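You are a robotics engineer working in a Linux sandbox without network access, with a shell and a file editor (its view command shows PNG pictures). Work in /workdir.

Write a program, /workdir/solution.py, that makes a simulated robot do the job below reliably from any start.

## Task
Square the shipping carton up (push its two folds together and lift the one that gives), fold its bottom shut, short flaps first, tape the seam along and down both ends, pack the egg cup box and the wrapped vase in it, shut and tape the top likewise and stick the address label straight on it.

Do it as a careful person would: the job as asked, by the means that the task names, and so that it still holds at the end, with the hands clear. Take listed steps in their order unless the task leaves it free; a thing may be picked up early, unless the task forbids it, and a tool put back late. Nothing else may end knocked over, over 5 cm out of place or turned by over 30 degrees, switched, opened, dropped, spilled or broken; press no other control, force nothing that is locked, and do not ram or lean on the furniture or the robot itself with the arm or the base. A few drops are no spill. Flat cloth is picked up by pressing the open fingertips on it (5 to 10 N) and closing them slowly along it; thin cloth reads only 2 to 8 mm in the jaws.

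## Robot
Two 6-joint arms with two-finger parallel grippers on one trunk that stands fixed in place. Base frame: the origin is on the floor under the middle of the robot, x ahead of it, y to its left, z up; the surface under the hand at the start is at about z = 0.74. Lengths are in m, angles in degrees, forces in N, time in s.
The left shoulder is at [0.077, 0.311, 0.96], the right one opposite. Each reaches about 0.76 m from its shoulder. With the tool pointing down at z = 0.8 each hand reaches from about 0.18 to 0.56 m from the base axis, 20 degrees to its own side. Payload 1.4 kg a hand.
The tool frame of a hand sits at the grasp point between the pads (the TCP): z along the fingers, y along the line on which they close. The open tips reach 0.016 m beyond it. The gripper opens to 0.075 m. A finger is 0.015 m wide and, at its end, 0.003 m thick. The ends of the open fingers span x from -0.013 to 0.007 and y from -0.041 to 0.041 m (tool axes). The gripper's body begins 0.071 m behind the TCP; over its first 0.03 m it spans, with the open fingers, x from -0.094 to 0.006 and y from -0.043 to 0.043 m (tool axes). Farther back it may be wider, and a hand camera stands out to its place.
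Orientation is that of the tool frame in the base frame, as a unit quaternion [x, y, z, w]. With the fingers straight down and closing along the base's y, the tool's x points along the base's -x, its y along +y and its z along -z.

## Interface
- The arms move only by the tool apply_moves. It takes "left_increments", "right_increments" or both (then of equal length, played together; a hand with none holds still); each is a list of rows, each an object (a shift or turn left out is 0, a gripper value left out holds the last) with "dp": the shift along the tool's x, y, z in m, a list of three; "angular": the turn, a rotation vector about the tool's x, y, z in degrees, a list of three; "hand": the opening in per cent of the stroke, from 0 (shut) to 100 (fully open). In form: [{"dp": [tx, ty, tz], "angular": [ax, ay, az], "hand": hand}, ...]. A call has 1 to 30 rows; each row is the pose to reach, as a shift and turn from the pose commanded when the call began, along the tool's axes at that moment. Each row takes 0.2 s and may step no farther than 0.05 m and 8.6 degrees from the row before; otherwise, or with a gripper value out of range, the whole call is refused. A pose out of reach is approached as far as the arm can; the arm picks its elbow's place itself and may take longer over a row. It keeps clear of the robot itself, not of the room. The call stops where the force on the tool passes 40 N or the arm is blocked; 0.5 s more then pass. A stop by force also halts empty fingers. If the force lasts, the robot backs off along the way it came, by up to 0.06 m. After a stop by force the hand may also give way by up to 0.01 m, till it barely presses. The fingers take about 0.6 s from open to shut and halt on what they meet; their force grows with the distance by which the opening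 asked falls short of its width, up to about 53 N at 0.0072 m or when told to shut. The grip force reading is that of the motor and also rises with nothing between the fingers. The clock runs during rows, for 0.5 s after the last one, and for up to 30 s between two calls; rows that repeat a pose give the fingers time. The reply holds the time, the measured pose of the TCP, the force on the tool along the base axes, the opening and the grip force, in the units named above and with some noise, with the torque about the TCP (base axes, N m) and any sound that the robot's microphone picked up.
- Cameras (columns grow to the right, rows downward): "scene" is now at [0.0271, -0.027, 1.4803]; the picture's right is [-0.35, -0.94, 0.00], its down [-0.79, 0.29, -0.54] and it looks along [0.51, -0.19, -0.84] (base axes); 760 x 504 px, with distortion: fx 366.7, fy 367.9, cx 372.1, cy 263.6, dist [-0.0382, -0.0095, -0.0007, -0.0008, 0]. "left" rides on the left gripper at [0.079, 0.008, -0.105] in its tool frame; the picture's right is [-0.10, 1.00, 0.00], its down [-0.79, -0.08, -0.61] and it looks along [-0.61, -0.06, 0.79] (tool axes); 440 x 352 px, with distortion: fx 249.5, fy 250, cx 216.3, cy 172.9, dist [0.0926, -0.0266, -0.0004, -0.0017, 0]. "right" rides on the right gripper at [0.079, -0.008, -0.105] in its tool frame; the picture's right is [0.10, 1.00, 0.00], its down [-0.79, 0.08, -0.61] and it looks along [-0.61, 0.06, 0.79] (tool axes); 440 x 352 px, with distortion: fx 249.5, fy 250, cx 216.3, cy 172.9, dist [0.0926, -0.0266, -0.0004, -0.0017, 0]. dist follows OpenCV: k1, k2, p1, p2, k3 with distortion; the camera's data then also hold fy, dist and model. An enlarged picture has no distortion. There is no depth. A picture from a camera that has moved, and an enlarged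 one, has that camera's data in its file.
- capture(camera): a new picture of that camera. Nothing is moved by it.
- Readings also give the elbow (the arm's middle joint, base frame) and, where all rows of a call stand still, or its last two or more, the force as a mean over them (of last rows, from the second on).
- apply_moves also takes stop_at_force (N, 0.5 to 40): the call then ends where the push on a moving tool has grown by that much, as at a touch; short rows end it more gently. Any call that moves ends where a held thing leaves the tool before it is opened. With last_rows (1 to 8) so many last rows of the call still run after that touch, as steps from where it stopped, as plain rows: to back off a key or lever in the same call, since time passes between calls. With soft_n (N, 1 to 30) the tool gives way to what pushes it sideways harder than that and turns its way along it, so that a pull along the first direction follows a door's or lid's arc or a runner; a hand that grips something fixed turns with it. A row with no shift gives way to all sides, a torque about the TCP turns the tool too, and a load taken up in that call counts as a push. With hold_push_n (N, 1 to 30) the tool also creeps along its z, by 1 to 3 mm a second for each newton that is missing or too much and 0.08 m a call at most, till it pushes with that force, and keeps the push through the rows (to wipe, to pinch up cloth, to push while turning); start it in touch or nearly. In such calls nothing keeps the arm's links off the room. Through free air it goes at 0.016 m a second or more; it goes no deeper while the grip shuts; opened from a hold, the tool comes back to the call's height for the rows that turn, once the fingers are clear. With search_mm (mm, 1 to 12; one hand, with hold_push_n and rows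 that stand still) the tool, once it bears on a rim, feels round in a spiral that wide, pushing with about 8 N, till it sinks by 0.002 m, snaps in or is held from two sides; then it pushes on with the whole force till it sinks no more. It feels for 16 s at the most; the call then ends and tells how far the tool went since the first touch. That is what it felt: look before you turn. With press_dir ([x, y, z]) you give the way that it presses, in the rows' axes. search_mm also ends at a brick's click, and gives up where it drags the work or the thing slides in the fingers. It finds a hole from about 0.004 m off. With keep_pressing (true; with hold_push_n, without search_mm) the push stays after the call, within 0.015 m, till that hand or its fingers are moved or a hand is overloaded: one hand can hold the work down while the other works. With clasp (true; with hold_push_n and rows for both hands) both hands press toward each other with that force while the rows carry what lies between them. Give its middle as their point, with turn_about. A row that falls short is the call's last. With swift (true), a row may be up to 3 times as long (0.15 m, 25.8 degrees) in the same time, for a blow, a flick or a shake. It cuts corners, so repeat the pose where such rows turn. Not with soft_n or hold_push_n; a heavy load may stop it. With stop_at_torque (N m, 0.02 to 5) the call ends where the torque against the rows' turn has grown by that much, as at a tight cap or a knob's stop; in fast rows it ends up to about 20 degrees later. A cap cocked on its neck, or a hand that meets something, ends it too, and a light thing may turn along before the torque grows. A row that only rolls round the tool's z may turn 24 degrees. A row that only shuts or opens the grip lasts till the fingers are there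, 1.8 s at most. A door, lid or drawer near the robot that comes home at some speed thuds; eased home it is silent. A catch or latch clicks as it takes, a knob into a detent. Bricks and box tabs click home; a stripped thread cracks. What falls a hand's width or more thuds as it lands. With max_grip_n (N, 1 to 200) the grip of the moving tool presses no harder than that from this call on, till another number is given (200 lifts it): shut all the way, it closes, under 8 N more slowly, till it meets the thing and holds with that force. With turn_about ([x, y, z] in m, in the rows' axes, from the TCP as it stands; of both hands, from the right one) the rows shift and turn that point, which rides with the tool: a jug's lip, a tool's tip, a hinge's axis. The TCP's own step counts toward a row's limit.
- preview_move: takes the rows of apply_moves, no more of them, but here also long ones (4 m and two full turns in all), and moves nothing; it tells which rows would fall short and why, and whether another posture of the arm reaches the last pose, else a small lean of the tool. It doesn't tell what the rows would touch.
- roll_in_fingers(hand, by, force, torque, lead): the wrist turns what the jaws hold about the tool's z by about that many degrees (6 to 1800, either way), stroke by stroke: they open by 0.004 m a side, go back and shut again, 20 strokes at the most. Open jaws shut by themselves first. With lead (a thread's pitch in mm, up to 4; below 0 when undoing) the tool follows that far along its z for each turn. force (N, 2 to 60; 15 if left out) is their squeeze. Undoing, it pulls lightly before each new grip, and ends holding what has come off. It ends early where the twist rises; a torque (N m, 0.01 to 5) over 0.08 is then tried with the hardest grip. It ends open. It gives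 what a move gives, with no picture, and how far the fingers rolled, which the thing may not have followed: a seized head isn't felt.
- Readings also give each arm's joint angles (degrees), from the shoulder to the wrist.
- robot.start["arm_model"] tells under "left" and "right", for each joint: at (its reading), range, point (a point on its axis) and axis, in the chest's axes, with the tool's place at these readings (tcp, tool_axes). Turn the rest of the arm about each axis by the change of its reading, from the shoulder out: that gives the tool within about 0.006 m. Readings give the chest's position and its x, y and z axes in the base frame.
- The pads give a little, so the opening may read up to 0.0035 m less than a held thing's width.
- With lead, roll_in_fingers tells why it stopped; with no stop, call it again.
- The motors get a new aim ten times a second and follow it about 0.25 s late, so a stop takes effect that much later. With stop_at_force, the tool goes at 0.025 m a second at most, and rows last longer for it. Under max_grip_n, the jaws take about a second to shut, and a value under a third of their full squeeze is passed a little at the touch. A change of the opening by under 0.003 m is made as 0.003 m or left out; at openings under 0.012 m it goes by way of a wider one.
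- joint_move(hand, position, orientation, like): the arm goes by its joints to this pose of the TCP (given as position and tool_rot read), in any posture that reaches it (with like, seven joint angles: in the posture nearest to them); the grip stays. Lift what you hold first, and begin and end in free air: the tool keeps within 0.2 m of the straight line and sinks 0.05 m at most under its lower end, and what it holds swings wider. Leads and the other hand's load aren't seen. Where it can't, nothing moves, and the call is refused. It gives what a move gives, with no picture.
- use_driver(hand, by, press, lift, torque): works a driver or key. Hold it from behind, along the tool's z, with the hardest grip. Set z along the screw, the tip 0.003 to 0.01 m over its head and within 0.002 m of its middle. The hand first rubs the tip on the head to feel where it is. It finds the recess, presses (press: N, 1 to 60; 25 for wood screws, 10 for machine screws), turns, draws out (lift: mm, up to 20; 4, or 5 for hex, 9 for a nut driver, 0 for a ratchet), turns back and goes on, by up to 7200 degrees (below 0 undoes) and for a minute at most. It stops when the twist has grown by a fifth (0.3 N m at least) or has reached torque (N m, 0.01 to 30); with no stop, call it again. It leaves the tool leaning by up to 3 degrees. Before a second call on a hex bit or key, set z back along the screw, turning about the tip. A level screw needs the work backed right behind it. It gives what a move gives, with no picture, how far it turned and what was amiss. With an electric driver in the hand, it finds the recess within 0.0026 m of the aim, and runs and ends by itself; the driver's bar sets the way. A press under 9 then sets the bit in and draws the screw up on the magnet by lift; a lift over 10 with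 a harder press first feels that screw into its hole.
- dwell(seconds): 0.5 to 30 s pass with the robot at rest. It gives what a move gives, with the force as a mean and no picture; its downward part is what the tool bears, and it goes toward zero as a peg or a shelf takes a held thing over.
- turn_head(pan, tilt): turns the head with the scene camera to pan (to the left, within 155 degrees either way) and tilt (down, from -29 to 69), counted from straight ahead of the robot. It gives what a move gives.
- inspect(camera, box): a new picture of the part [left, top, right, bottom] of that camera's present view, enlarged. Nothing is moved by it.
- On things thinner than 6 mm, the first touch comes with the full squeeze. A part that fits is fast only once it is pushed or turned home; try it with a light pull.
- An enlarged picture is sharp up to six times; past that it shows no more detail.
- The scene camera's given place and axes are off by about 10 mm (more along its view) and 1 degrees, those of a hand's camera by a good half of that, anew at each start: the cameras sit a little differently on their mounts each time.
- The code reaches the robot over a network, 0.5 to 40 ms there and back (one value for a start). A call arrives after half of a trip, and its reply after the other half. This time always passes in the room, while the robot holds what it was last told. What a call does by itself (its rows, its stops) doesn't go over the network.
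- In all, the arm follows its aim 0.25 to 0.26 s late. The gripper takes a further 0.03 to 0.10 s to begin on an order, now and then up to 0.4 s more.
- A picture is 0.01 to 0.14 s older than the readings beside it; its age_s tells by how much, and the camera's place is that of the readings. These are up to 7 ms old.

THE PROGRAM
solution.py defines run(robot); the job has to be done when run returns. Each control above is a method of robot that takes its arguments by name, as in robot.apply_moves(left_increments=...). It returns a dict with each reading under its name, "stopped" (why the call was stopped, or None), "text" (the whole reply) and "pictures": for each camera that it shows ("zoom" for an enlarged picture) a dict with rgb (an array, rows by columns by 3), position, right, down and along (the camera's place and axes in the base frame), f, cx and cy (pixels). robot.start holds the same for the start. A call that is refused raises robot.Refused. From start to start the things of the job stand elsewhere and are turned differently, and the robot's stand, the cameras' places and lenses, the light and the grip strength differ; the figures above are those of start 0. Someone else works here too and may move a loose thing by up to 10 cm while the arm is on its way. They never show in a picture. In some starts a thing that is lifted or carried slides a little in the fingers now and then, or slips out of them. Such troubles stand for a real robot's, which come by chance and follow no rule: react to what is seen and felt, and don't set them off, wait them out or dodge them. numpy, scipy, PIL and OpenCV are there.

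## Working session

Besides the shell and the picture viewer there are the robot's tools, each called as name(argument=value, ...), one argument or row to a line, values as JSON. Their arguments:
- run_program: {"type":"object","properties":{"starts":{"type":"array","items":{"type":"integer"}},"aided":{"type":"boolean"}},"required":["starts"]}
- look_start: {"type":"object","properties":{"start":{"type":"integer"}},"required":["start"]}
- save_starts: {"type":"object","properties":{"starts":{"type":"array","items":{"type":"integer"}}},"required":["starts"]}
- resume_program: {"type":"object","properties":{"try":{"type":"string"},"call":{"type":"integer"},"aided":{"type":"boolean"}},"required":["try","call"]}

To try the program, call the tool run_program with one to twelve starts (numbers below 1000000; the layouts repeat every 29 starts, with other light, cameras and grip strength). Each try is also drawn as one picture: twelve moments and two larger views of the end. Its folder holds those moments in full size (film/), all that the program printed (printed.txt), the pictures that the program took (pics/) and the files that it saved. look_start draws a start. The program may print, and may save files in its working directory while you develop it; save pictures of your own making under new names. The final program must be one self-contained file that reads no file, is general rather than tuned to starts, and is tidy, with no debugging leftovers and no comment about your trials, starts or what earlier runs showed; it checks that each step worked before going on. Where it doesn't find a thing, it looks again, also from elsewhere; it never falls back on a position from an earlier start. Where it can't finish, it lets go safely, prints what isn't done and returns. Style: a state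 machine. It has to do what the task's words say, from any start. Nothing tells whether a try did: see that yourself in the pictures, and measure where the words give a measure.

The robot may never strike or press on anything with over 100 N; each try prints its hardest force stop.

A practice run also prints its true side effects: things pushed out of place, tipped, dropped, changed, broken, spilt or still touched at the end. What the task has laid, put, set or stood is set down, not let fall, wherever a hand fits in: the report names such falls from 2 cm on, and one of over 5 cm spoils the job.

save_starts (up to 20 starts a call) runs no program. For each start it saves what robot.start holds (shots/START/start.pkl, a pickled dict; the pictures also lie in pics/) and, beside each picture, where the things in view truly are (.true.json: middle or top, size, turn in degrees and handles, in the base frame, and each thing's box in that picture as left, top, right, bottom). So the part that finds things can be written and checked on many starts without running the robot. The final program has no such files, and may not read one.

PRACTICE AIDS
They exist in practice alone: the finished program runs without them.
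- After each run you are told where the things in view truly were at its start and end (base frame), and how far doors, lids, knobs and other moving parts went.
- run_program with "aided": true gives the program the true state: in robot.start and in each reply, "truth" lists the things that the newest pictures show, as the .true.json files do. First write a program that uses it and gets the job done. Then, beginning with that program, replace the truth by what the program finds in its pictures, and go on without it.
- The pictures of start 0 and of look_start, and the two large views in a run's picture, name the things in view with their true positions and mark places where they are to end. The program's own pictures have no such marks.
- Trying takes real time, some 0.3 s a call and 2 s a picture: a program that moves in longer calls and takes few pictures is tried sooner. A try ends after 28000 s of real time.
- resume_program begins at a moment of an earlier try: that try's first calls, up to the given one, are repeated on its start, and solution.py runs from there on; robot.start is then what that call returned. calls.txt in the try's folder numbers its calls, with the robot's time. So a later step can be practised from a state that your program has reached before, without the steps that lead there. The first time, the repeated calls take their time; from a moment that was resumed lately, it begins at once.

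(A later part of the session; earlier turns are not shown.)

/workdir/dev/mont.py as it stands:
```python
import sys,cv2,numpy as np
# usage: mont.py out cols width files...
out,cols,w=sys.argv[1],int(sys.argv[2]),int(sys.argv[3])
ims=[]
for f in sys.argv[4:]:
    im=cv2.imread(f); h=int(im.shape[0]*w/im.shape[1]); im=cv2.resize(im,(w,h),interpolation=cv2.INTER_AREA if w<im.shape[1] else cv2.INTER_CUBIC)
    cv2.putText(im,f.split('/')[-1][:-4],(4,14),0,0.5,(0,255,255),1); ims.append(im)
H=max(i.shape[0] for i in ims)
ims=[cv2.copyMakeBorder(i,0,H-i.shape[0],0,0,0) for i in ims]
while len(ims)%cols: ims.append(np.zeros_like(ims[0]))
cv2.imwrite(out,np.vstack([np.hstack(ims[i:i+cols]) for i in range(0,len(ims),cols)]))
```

View /workdir/tmp/a.png

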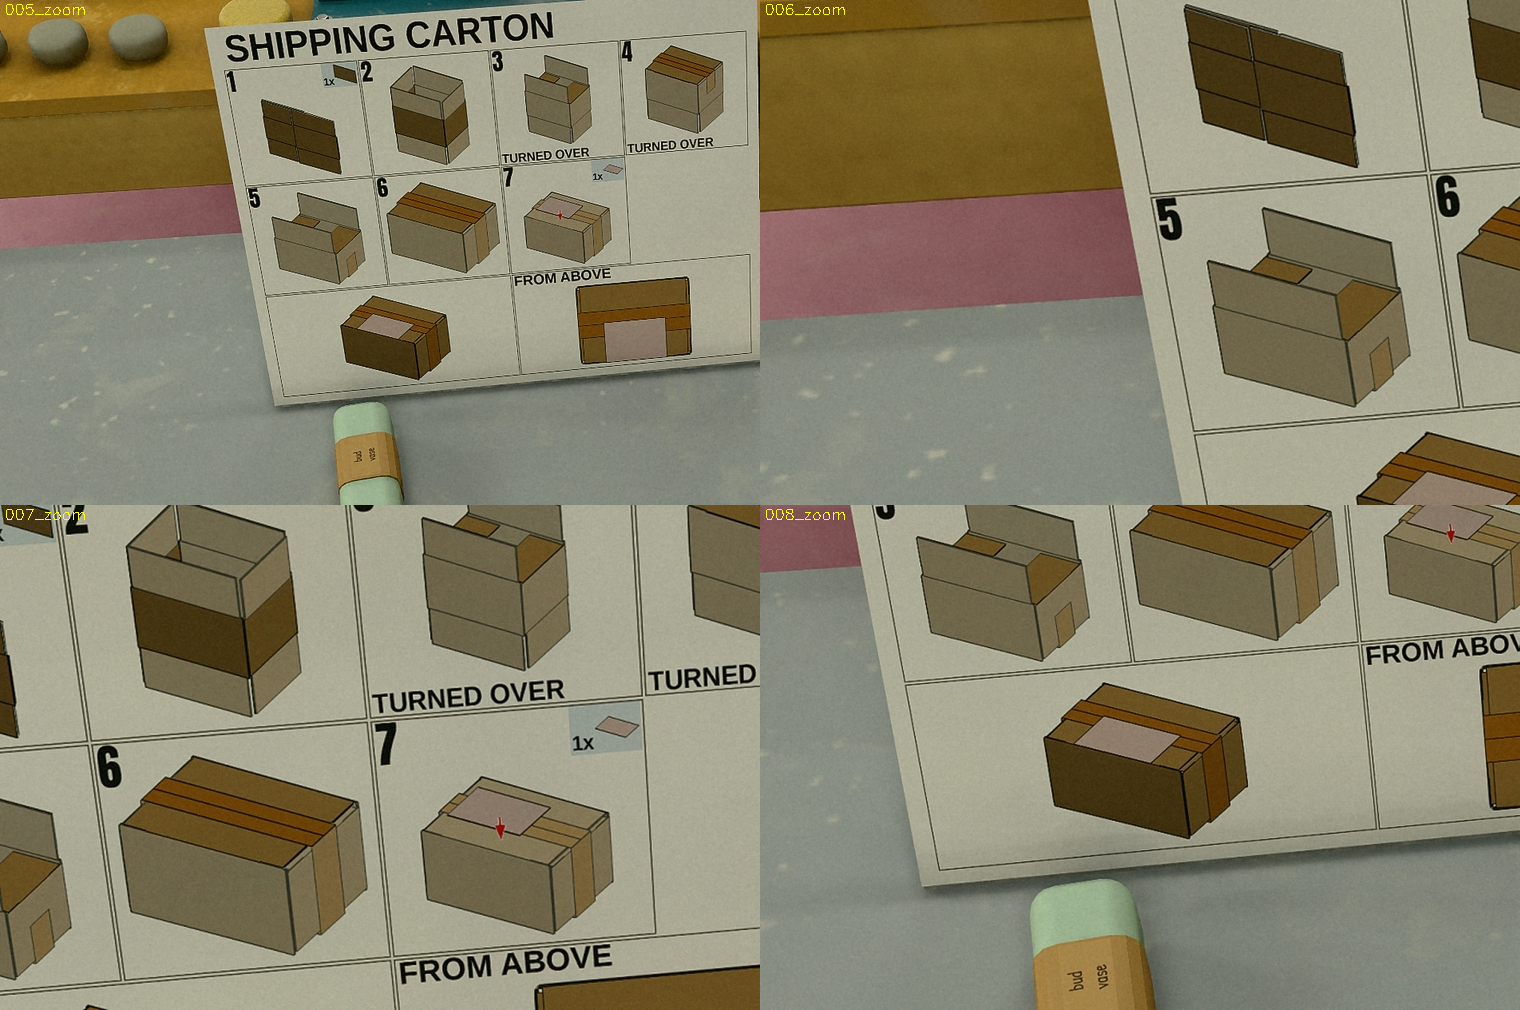

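View /workdir/tmp/b.png

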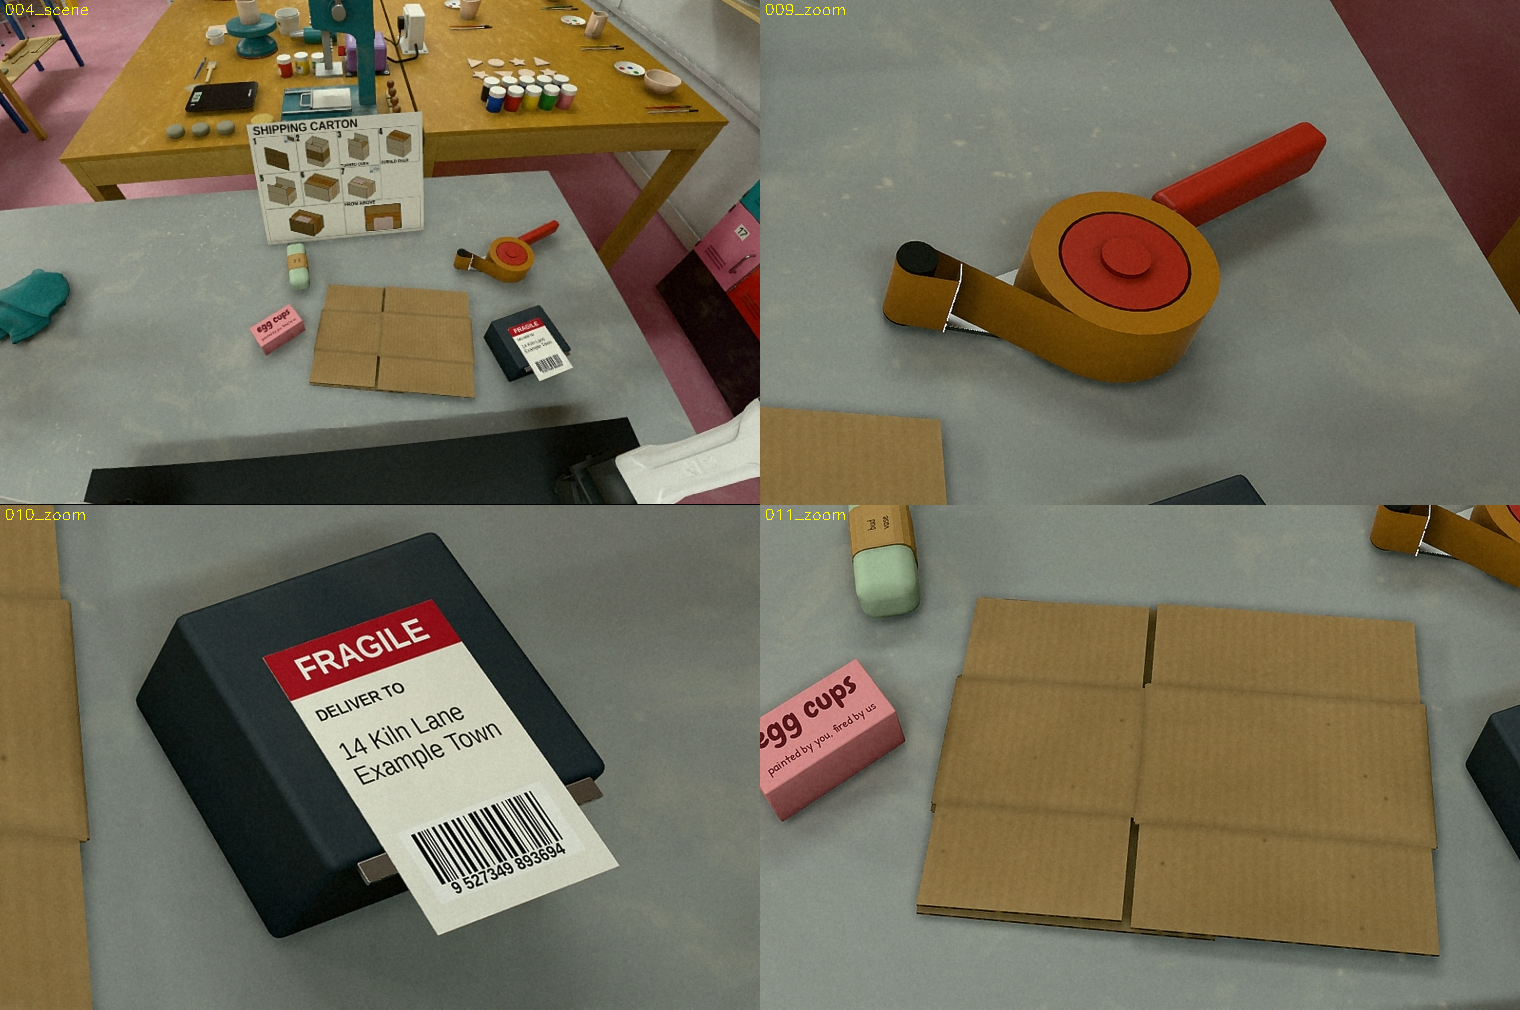

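```bash
cd /workdir; cat > dev/lib.py <<'EOF'
import numpy as np, json, pickle, os, time
from scipy.spatial.transform import Rotation as Rot
np.set_printoptions(precision=4,suppress=True,linewidth=170)
X,Y,Z=np.eye(3)
TABLE=0.74
def unit(v):
    v=np.asarray(v,float); return v/np.linalg.norm(v)
def rot(axis,deg):
    a=unit(axis); t=np.radians(deg)
    K=np.array([[0,-a[2],a[1]],[a[2],0,-a[0]],[-a[1],a[0],0]])
    return np.eye(3)+np.sin(t)*K+(1-np.cos(t))*K@K
def rotvec(R): return np.degrees(Rot.from_matrix(R).as_rotvec())
def frame(z,y=None,x=None):
    z=unit(z)
    if y is not None:
        y=unit(np.asarray(y,float)-z*(z@y)); return np.column_stack([np.cross(y,z),y,z])
    x=unit(np.asarray(x,float)-z*(z@x)); return np.column_stack([x,np.cross(z,x),z])
def heading(deg): return np.array([np.cos(np.radians(deg)),np.sin(np.radians(deg)),0.])
def aim(az,down,roll=0):
    "tool z at azimuth az, pitched down; roll 0: jaws level, camera below/behind"
    return rot(Z,az)@rot(Y,down)@rot(X,roll)@np.array([[0,0,1.],[0,1,0],[-1,0,0]])
def wrap(a): return (a+180)%360-180
LO=np.array([-148,-88,2,-88,2,-118.]); HI=np.array([173,118,175,88,178,118.])
class Kin:
    "q: base yaw (ccw), shoulder, elbow, pitch, wrist yaw (ccw, 0 straight), roll"
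    lo=np.array([-140,-88,2,-88,-88,-118.]); hi=np.array([140,118,175,88,88,118.])
    U,F,FO,WL,TL,TO,SO=0.264,0.245,0.06,0.074,0.1664,0.044,0.02
    def __init__(s,hand):
        s.sg=1 if hand=='left' else -1
        s.base=np.array([0.06,0.3*s.sg,0.96])
    def from_reading(s,j):
        return np.array([-s.sg*j[0],j[1],j[3],j[4],s.sg*(j[5]-90),-s.sg*j[6]])
    def chain(s,q):
        R=rot(Z,q[0]); sh=s.base+R@[s.SO,0,0]
        R=R@rot(Y,q[1]); el=sh+R@[0,0,s.U]
        R=R@rot(Y,q[2]-90); w1=el+R@[s.F,0,s.FO]
        R=R@rot(Y,q[3]); w2=w1+R@[s.WL,0,0]; up=R[:,2]
        R=R@rot(Z,q[4])@rot(X,q[5]); p=w2+R@[s.TL,0,-s.TO]
        return p,R@np.array([[0,0,1.],[0,1,0],[-1,0,0]]),(sh,el,w1,w2,up)
    def fk(s,q): return s.chain(q)[:2]
    def ik(s,p,R):
        w=p-s.TL*R[:,2]-s.TO*R[:,0]-s.base
        q0=np.degrees(np.arctan2(w[1],w[0])); M=rot(Z,-q0)@R
        z=M[:,2]; q4=np.degrees(np.arcsin(np.clip(z[1],-1,1))); pit=np.degrees(np.arctan2(-z[2],z[0]))
        if pit<-120: pit+=360
        y=rot(Z,-q4)@rot(Y,-pit)@M[:,1]; q5=np.degrees(np.arctan2(y[2],y[1]))
        a=np.hypot(w[0],w[1])-s.SO-s.WL*np.cos(np.radians(pit)); b=w[2]+s.WL*np.sin(np.radians(pit))
        d=np.hypot(a,b); f=np.hypot(s.F,s.FO)
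        c=(d*d-s.U**2-f*f)/(2*s.U*f)
        if abs(c)>1: return None
        e=np.arccos(c)
        q1=np.degrees(np.arctan2(a,b)-np.arctan2(f*np.sin(e),s.U+f*c)); q2=np.degrees(e+np.arctan2(s.FO,s.F))
        return np.array([q0,q1,q2,pit-(q1+q2-90),q4,q5])
    def margin(s,p,R):
        q=s.ik(p,R)
        if q is None: return -90.
        lo=s.lo.copy(); lo[2]=25
        return float(min((q-lo).min(),(s.hi-q).min()))
class Hand(Kin):
    def __init__(s,name):
        super().__init__(name); s.name=name; s.grip=100.
    def read(s,r):
        n=s.name
        s.p=np.array(r[n+'_position']); s.R=Rot.from_quat(r[n+'_tool_rot']).as_matrix()
        s.force=np.array(r[n+'_ft_force']); s.torque=np.array(r[n+'_wrist_torque']); s.width=r[n+'_width']
        s.q=s.from_reading(r[n+'_joint angles']); s.gf=r[n+'_grasp_force']
    def sync(s): s.cp,s.cR=s.p.copy(),s.R.copy()
class Bot:
    def __init__(s,robot,state=None):
        s.r=robot; s.L=Hand('left'); s.R=Hand('right'); s.n=0; s.truth={}; s.mem={}
        if state is None:
            s.take(robot.start); s.L.sync(); s.R.sync()
        else:
            s.__dict__.update(pickle.load(open(state,'rb'))); s.take(robot.start)
    def save(s,name):
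        pickle.dump({k:v for k,v in s.__dict__.items() if k not in('r','last')},open(f'{name}.state','wb')); print('CHECKPOINT',name,'call',s.n)
    def take(s,r):
        s.last=r
        if 'left_position' in r: s.L.read(r); s.R.read(r); s.t=r['time_s']
        for t in r.get('truth') or []: s.truth[t['name']]=t
        return r
    def call(s,name,**k):
        s.n+=1
        return s.take(getattr(s.r,name)(**k))
    def line(s,h,pts,step=0.03,turn=6,start=None):
        "rows (absolute) through pts=[(p,R[,grip])]"
        p0,R0=(h.cp,h.cR) if start is None else start[:2]; out=[]; g=None
        for pt in pts:
            p,R=np.array(pt[0],float),(R0 if pt[1] is None else pt[1]); g=pt[2] if len(pt)>2 else None
            rv=Rot.from_matrix(R@R0.T).as_rotvec()
            n=max(1,int(np.ceil(max(np.linalg.norm(p-p0)/step,np.degrees(np.linalg.norm(rv))/turn)-1e-6)))
            for i in range(1,n+1): out.append((p0+(p-p0)*i/n,Rot.from_rotvec(rv*i/n).as_matrix()@R0,g))
            p0,R0=p,R
        return out
    def swing(s,h,p,R,grip=None,start=None):
        q0=h.ik(*((h.cp,h.cR) if start is None else start[:2])); q1=h.ik(np.array(p,float),R)
        if q1 is None: raise RuntimeError('unreachable %s'%p)
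        for n in range(1,200):
            ps=[h.fk(q0+(q1-q0)*i/n) for i in range(n+1)]
            if all(np.linalg.norm(a[0]-b[0])<0.045 and np.linalg.norm(rotvec(a[1].T@b[1]))<8 for a,b in zip(ps,ps[1:])): break
        return [(a,b,grip) for a,b in ps[1:]]
    def play(s,L=None,R=None,**opt):
        jobs=[(h,list(rows)) for h,rows in((s.L,L),(s.R,R)) if rows]
        n=max(len(r) for _,r in jobs)
        for h,rows in jobs:
            m=min(h.margin(p,Rm) for p,Rm,*_ in rows)
            if m<1: print('!! margin',h.name,round(m,1))
            rows+= [rows[-1]]*(n-len(rows))
        for i in range(0,n,30):
            k={}
            for h,rows in jobs:
                inc=[]
                for row in rows[i:i+30]:
                    d={'dp':(h.cR.T@(row[0]-h.cp)).tolist(),'angular':rotvec(h.cR.T@row[1]).tolist()}
                    if len(row)>2 and row[2] is not None: d['hand']=h.grip=float(row[2])
                    inc.append(d)
                k[h.name+'_increments']=inc
            r=s.call('apply_moves',**k,**opt)
            for h,rows in jobs: h.cp,h.cR=rows[i:i+30][-1][:2]
            if r['stopped']:
                print('STOP',r['stopped'])
                for h,_ in jobs: h.sync()
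                return False
        return True
    def go(s,h,pts,step=0.03,turn=6,**opt):
        return s.play(**{'L' if h is s.L else 'R':s.line(h,pts,step,turn)},**opt)
    def fly(s,h,p,R,grip=None): return s.play(**{'L' if h is s.L else 'R':s.swing(h,p,R,grip)})
    def jaws(s,h,g,**opt): return s.go(h,[(h.cp,h.cR,g)],**opt)
    def pic(s,cam): return s.call('capture',camera=cam)['pictures'][cam]
    def zoom(s,cam,P,size,ref):
        d=np.array(P)-ref['position']; z=d@ref['along']; H,W=ref['shape']
        u,v=ref['cx']+ref['f']*(d@ref['right'])/z,ref['cy']+ref['f']*(d@ref['down'])/z
        w=min(size*ref['f']/z,W); hh=w*H/W
        u=np.clip(u,w/2,W-w/2); v=np.clip(v,hh/2,H-hh/2)
        return s.call('inspect',camera=cam,box=[int(u-w/2),int(v-hh/2),int(u+w/2),int(v+hh/2)])['pictures']['zoom']
    def head(s,pan,tilt):
        s.call('turn_head',pan=pan,tilt=tilt); p=s.pic('scene'); s.ref={k:v for k,v in p.items() if k!='rgb'}; s.ref['shape']=p['rgb'].shape[:2]; return p
    def look(s,P,size=0.5): return s.zoom('scene',P,size,s.ref)
    def show(s,h,tag=''):
        print(f'[{s.n}] {tag} {h.name[0]} p',h.p,'d(mm)',np.round((h.p-h.cp)*1000,1),'dR',np.round(rotvec(h.R@h.cR.T),1),'F',h.force,'T',h.torque,'w',h.width)
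EOF
python3 - <<'EOF'
import sys; sys.path.insert(0,'/workdir/dev')
from lib import *
for k in range(6):
    st=pickle.load(open(f'/workdir/shots/{k}/start.pkl','rb'))
    for n in('left','right'):
        h=Hand(n); h.read(st); p,R=h.fk(h.q); print(n,p-h.p,rotvec(R@h.R.T),h.ik(h.p,h.R)-h.q)
EOF
```

```text
left [-0.0001 -0.0001 -0.0004] [-0.1745  0.1045  0.0128] [-0.0478 -0.1293  0.0213 -0.0732  0.0921 -0.0349]
right [ 0.0003  0.0004 -0.0003] [-0.0229 -0.0974  0.0413] [-0.0726 -0.0328 -0.0113  0.1176  0.0682 -0.0314]
left [-0.0004  0.0003 -0.0004] [-0.0133  0.0592  0.0591] [-0.0459  0.0581 -0.1614  0.0567  0.0386  0.0131]
right [0.0001 0.0001 0.    ] [ 0.0313 -0.0412  0.0987] [-0.0169  0.0114 -0.0082  0.0477 -0.0012  0.0817]
left [ 0.0002  0.0001 -0.    ] [0.0504 0.01   0.0737] [-0.0157 -0.0569  0.0558 -0.0292 -0.0421  0.0579]
right [-0.0003 -0.0002 -0.    ] [-0.0157 -0.1176 -0.0018] [-0.0554  0.139  -0.1618  0.0956  0.0933 -0.0573]
left [-0.0002 -0.0005  0.    ] [0.     0.     0.0584] [ 0.0949  0.0318 -0.0284 -0.0034  0.      0.1533]
right [ 0.0001 -0.0001  0.0001] [ 0.0546 -0.0162 -0.0018] [ 0.0467  0.0443 -0.0289  0.0329 -0.0294  0.0448]
left [ 0.     -0.0003 -0.0003] [-0.0189 -0.0213  0.0434] [ 0.0306  0.0025 -0.0655  0.089   0.0119  0.0741]
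right [0.     0.0003 0.    ] [ 0.1038 -0.1089 -0.0024] [-0.0263  0.0916 -0.1016  0.158  -0.0291 -0.0286]
left [-0.0001  0.0001  0.0002] [0.0329 0.0382 0.0291] [ 0.     -0.0097  0.0508 -0.0847 -0.025   0.0291]
right [-0.      0.0001 -0.0002] [-0.0468 -0.0002 -0.0012] [-0.0281 -0.0355  0.0063  0.0031  0.0388 -0.0292]
```

```bash
cd /workdir; cat > solution.py <<'EOF'
import sys
sys.path.insert(0,'/workdir/dev')
def run(robot):
    import exp
    exp.run(robot)
EOF
cat > dev/exp.py <<'EOF'
from lib import *
def run(robot):
    b=Bot(robot); L,R=b.L,b.R
    print(os.getcwd())
    t0=time.time()
    b.play(L=b.swing(L,[0.12,0.58,0.98],aim(70,90)),R=b.swing(R,[0.12,-0.58,0.98],aim(-70,90)))
    print(list(b.last['pictures']),time.time()-t0); b.show(L); b.show(R)
    ref=b.head(-30,50)
    g=np.array(b.truth['red tape gun']['centre'])
    b.look(g,0.45); b.look(g+heading(114)*0.1,0.2); b.look(g-heading(114)*0.05,0.25)
    print(time.time()-t0)
    for p,Rm in [([0.47,-0.40,0.90],aim(-10,100)),([0.52,-0.36,0.86],aim(0,95)),([0.50,-0.40,0.80],aim(10,55)),([0.55,-0.48,0.86],aim(-10,70,0)),([0.56,-0.25,0.86],aim(-20,55,0))]:
        print(R.margin(np.array(p),Rm))
        if R.margin(np.array(p),Rm)<0: continue
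        b.fly(R,np.array(p)+[0,0,0.03],Rm); b.go(R,[(p,Rm)]); b.show(R); b.pic('right')
        b.go(R,[(np.array(p)+[0,0,0.03],Rm)]); b.show(R)
    print(time.time()-t0)
EOF
```

```text
(no output)
```

run_program(
  starts=[0],
  aided=true,
)

```text
start 0: the program ran to its end; ended at 15 s after 18 calls; force stops 0; side effects: none; picture: runs/005_start0/film.png
truly, at the start (base frame, m): shipping carton middle [0.418, -0.008, 0.742], turned -100.0 degrees; egg cup box middle [0.435, 0.176, 0.763], turned -57.0 degrees; shipping carton inside top [0.372, 0.001, 0.813], turned -100.0 degrees; wrapped vase middle [0.605, 0.137, 0.762], turned 7.0 degrees; address label middle [0.317, -0.351, 0.815], turned -76.0 degrees; shipping carton back bottom flap middle [0.305, -0.129, 0.751], turned to 0.0 degrees (shut 90.0, open 0.0); shipping carton back wall middle [0.393, -0.146, 0.751], turned to 178.0 degrees (shut 90.0, open 0.0); shipping carton front bottom flap middle [0.331, 0.008, 0.742], turned to 0.0 degrees (shut 90.0, open 0.0); shipping carton left bottom flap middle [0.34, 0.037, 0.748], turned to 0.0 degrees (shut 90.0, open 0.0); shipping carton back top flap middle [0.48, -0.162, 0.751], turned to 0.0 degrees (shut 90.0, open 0.0); label feeder middle [0.342, -0.344, 0.777], turned -76.0 degrees; shipping carton left wall middle [0.424, 0.022, 0.748], turned to 2.0 degrees (shut 90.0, open 0.0); shipping carton front top flap middle [0.506, -0.024, 0.742], turned to 0.0 degrees (shut 90.0, open 0.0); shipping carton left top flap middle [0.507, 0.006, 0.748], turned to 0.0 degrees (shut 90.0, open 0.0); red tape gun middle [0.593, -0.413, 0.769], turned 114.0 degrees
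truly, at the end (base frame, m): shipping carton middle [0.418, -0.008, 0.742], turned -100.0 degrees; egg cup box middle [0.435, 0.176, 0.763], turned -57.0 degrees; shipping carton inside top [0.372, 0.001, 0.813], turned -100.0 degrees; wrapped vase middle [0.605, 0.137, 0.762], turned 7.0 degrees; address label middle [0.317, -0.351, 0.815], turned -76.0 degrees; shipping carton back top flap middle [0.48, -0.162, 0.751], turned to 0.0 degrees (shut 90.0, open 0.0); red tape gun middle [0.593, -0.413, 0.769], turned 114.0 degrees; shipping carton back wall middle [0.393, -0.146, 0.751], turned to 178.0 degrees (shut 90.0, open 0.0); label feeder middle [0.342, -0.344, 0.777], turned -76.0 degrees; shipping carton front top flap middle [0.506, -0.024, 0.742], turned to 0.0 degrees (shut 90.0, open 0.0); shipping carton left top flap middle [0.507, 0.006, 0.748], turned to 0.0 degrees (shut 90.0, open 0.0); shipping carton back bottom flap middle [0.305, -0.129, 0.751], turned to 0.0 degrees (shut 90.0, open 0.0); shipping carton left wall middle [0.424, 0.022, 0.748], turned to 2.0 degrees (shut 90.0, open 0.0); leaflet middle [0.8, 0.016, 0.873], turned -88.0 degrees; shipping carton front bottom flap middle [0.331, 0.008, 0.742], turned to 0.0 degrees (shut 90.0, open 0.0); shipping carton left bottom flap middle [0.34, 0.037, 0.748], turned to 0.0 degrees (shut 90.0, open 0.0)
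truly, parts that move: shipping carton back bottom flap turns from 90 (shut) to 0 (open) degrees: 0 at the start, 0 to 0 on the way, 0 at the end; shipping carton back wall turns from 90 (shut) to 0 (open) degrees: 178 at the start, 178 to 178 on the way, 178 at the end; shipping carton front bottom flap turns from 90 (shut) to 0 (open) degrees: 0 at the start, 0 to 0 on the way, 0 at the end; shipping carton left bottom flap turns from 90 (shut) to 0 (open) degrees: 0 at the start, 0 to 0 on the way, 0 at the end; shipping carton back top flap turns from 90 (shut) to 0 (open) degrees: 0 at the start, 0 to 0 on the way, 0 at the end; shipping carton left wall turns from 90 (shut) to 0 (open) degrees: 2 at the start, 2 to 2 on the way, 2 at the end; shipping carton front top flap turns from 90 (shut) to 0 (open) degrees: 0 at the start, 0 to 0 on the way, 0 at the end; shipping carton left top flap turns from 90 (shut) to 0 (open) degrees: 0 at the start, 0 to 0 on the way, 0 at the end
/workdir/runs/005_start0
[] 2.9093854427337646
[1]  l p [0.1171 0.5758 0.9821] d(mm) [-2.9 -4.2  2.1] dR [-0.6  0.5 -0.8] F [-0.1 -1.2 -0.6] T [-0.04  0.04 -0.02] w 0.075
[1]  r p [ 0.1199 -0.5765  0.9795] d(mm) [-0.1  3.5 -0.5] dR [ 0.2  0.4 -1.3] F [-1.7  1.2 -1.2] T [ 0.06 -0.04 -0.03] w 0.075
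7.313156604766846
-14.187793362049703
-90.0
64.71722256534444
[8]  r p [ 0.4962 -0.4002  0.805 ] d(mm) [-3.8 -0.2  5. ] dR [ 0.3  1.2 -0.7] F [0.2 0.3 0.5] T [ 0.   -0.02 -0.07] w 0.075
[10]  r p [ 0.4949 -0.3995  0.8149] d(mm) [ -5.1   0.5 -15.1] dR [ 0.3  1.3 -0.7] F [ 0.2  0.9 -0.9] T [-0.01 -0.02 -0.02] w 0.075
30.218991661368328
[12]  r p [ 0.5479 -0.4779  0.8704] d(mm) [-2.1  2.1 10.4] dR [ 0.2 -0.1  0.8] F [-0.4 -0.3  0.8] T [ 0.03  0.01 -0.01] w 0.075
[14]  r p [ 0.5569 -0.4811  0.8911] d(mm) [ 6.9 -1.1  1.1] dR [-0.5 -1.7  0.8] F [-1.6  0.5  0.7] T [0.04 0.   0.01] w 0.075
63.45863405332021
[16]  r p [ 0.5539 -0.2472  0.8641] d(mm) [-6.1  2.8  4.1] dR [-0.   1.1  1.1] F [ 0.4  0.5 -0.3] T [0.01 0.02 0.03] w 0.075
[18]  r p [ 0.5599 -0.2469  0.8759] d(mm) [ -0.1   3.1 -14.1] dR [0.1 0.4 1.2] F [ 0.2  0.1 -0.6] T [0.03 0.03 0.02] w 0.075
21.16019630432129
```

```bash
cd /workdir; P=runs/005_start0/pics; ls $P | grep png; python3 dev/mont.py tmp/a.png 3 620 $P/00[4-6]_zoom.png $P/009_right.png $P/013_right.png $P/017_right.png; cat runs/005_start0/calls.txt | tr '\n' ';'
```

```text
000_left.png
000_right.png
000_scene.png
003_scene.png
004_zoom.png
005_zoom.png
006_zoom.png
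009_right.png
014_right.png
018_right.png
1 3.3 s apply_moves;2 4.5 s turn_head;3 4.5 s capture;4 4.5 s inspect;5 4.5 s inspect;6 4.6 s inspect;7 7.5 s apply_moves;8 8.2 s apply_moves;9 8.3 s capture;10 9.0 s apply_moves;11 10.3 s apply_moves;12 11.1 s apply_moves;13 11.1 s capture;14 11.8 s apply_moves;15 13.5 s apply_moves;16 14.3 s apply_moves;17 14.3 s capture;18 15.0 s apply_moves;[ WARN:0@0.063] global loadsave.cpp:275 findDecoder imread_('runs/005_start0/pics/013_right.png'): can't open/read file: check file path/integrity
Traceback (most recent call last):
  File "/workdir/dev/mont.py", line 6, in <module>
    im=cv2.imread(f); h=int(im.shape[0]*w/im.shape[1]); im=cv2.resize(im,(w,h),interpolation=cv2.INTER_AREA if w<im.shape[1] else cv2.INTER_CUBIC)
                            ^^^^^^^^
AttributeError: 'NoneType' object has no attribute 'shape'
```

View /workdir/tmp/a.png

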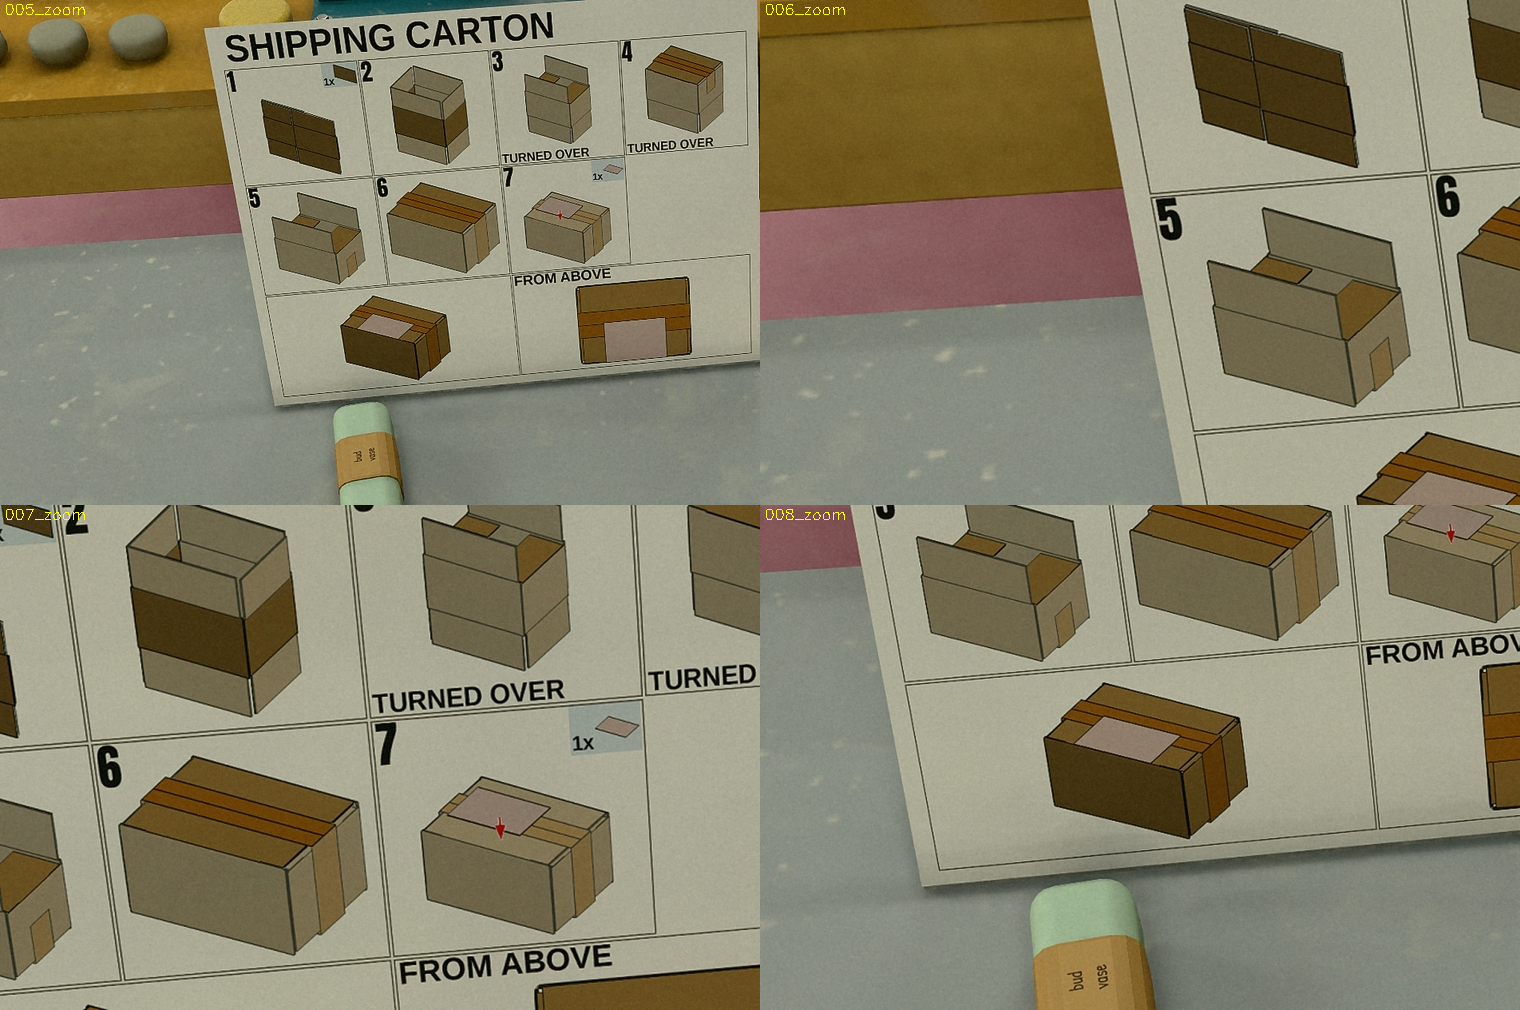

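```bash
cd /workdir; P=runs/005_start0/pics; python3 dev/mont.py tmp/c.png 3 620 $P/00[4-6]_zoom.png $P/009_right.png $P/014_right.png $P/018_right.png && echo ok
```

```text
ok
```

View /workdir/tmp/c.png

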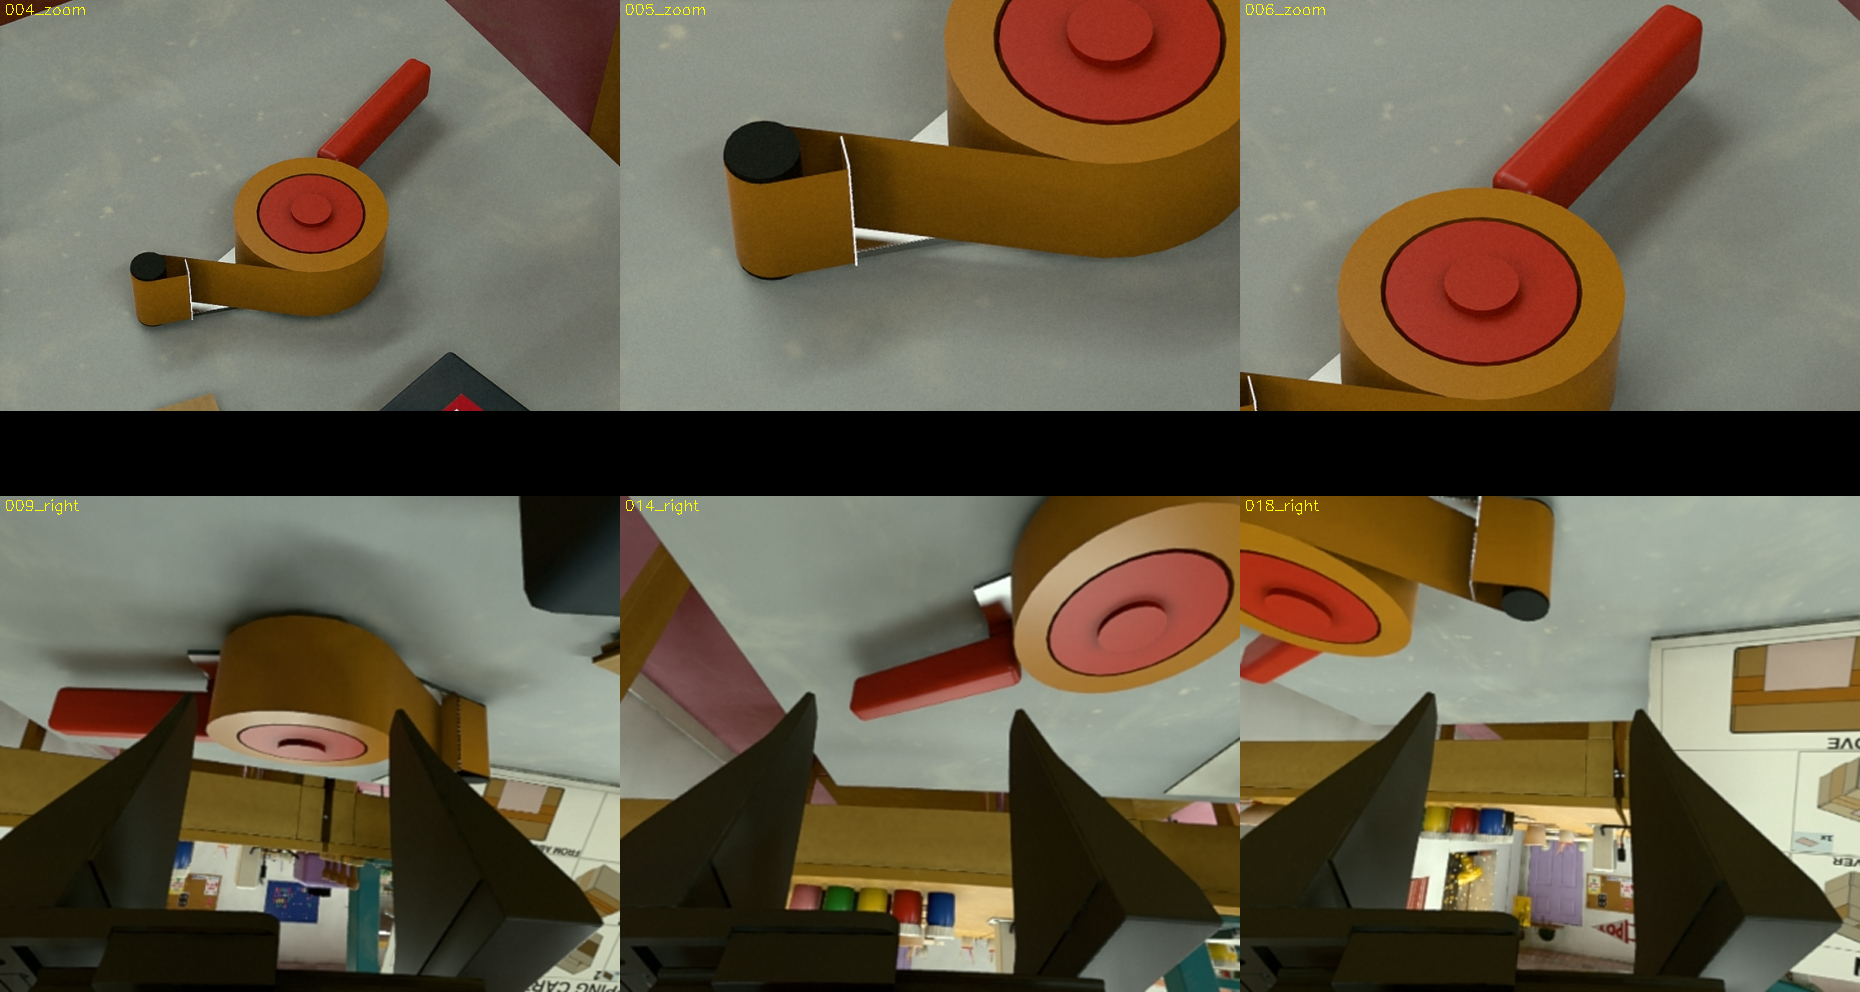

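```bash
cd /workdir; cat > dev/vis.py <<'EOF'
import numpy as np, cv2, json
def load(path):
    p=json.load(open(path[:-4]+'.json')); p={k:(np.array(v) if isinstance(v,list) else v) for k,v in p.items()}
    p['rgb']=cv2.imread(path)[:,:,::-1].copy(); return p
def project(p,P):
    d=np.asarray(P,float)-p['position']; z=d@p['along']; x=d@p['right']/z; y=d@p['down']/z
    if 'dist' in p:
        k1,k2,p1,p2,k3=p['dist']; r=x*x+y*y; g=1+r*(k1+r*(k2+r*k3))
        x,y=x*g+2*p1*x*y+p2*(r+2*x*x),y*g+p1*(r+2*y*y)+2*p2*x*y
    return np.stack([p['cx']+p['f']*x,p['cy']+p.get('fy',p['f'])*y],-1)
def rectify(p,o,ex,ey,w,h,res):
    u,v=np.meshgrid((np.arange(int(w/res))+.5)*res-w/2,(np.arange(int(h/res))+.5)*res-h/2)
    m=project(p,np.asarray(o)+u[...,None]*ex+v[...,None]*ey).astype(np.float32)
    return cv2.remap(p['rgb'],m[...,0],m[...,1],cv2.INTER_LINEAR)
EOF
python3 - <<'EOF'
import sys; sys.path.insert(0,'/workdir/dev')
from lib import *; from vis import *
p=load('runs/005_start0/pics/004_zoom.png')
ex=-heading(114); ey=-np.cross(Z,ex)
out=[]
for z in(0.794,0.742):
    im=rectify(p,[0.593,-0.413,z],ex,ey,0.4,0.2,0.0003).copy()
    for i in range(-20,21,2):
        x=int((i*0.01+0.2)/0.0003); cv2.line(im,(x,0),(x,999),(255,255,255) if i else (0,0,255),1); cv2.putText(im,str(i*10),(x+2,12),0,0.4,(255,255,0))
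    for i in range(-10,11,2):
        y=int((i*0.01+0.1)/0.0003); cv2.line(im,(0,y),(1999,y),(255,255,255) if i else (0,0,255),1); cv2.putText(im,str(-i*10),(2,y-2),0,0.4,(255,255,0))
    out.append(im)
cv2.imwrite('tmp/c.png',out[0][:,:,::-1])
EOF
```

```text
(no output)
```

View /workdir/tmp/c.png

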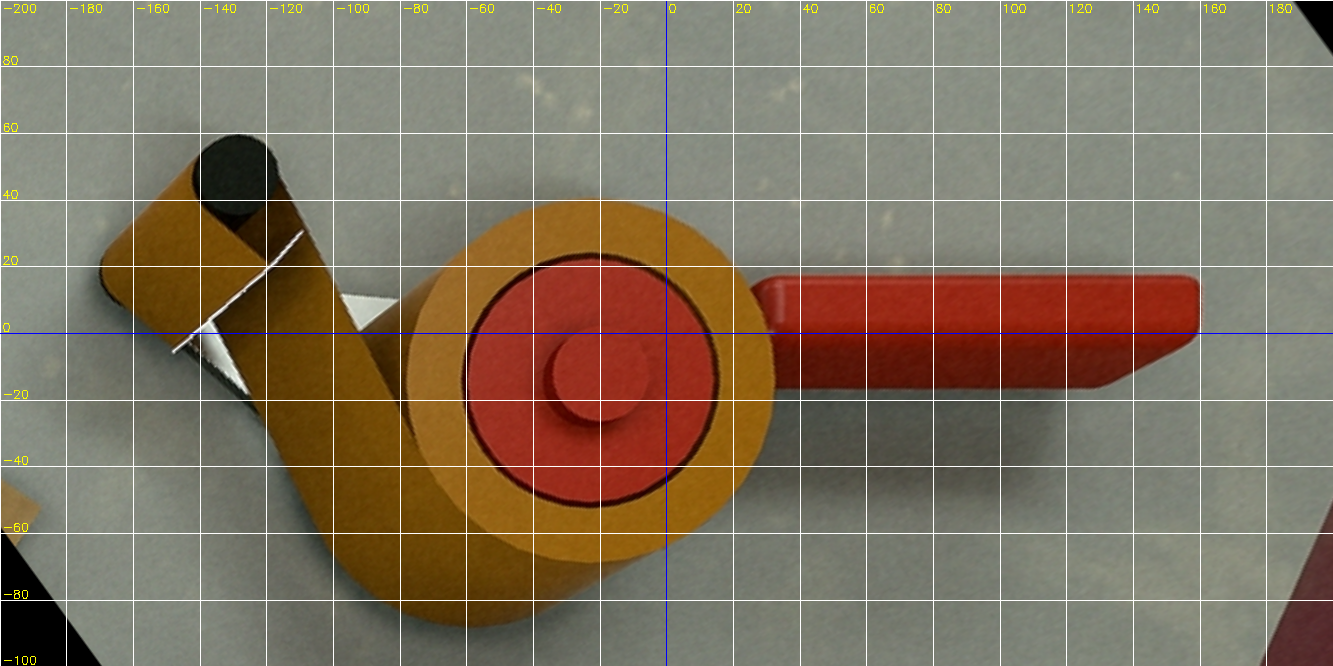

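```bash
cd /workdir; cat > dev/exp.py <<'EOF'
from lib import *
def run(robot):
    b=Bot(robot); L,R=b.L,b.R
    b.play(L=b.swing(L,[0.12,0.58,0.98],aim(70,90)),R=b.swing(R,[0.12,-0.58,0.98],aim(-70,90)))
    ref=b.head(-8,52)
    json.dump(b.truth,open('truth.json','w'))
    T=b.truth
    for n,sz in(('red tape gun',0.5),('address label',0.3),('shipping carton inside',0.7)):
        if n in T: b.look(T[n].get('centre',T[n].get('top')),sz)
EOF
```

```text
(no output)
```

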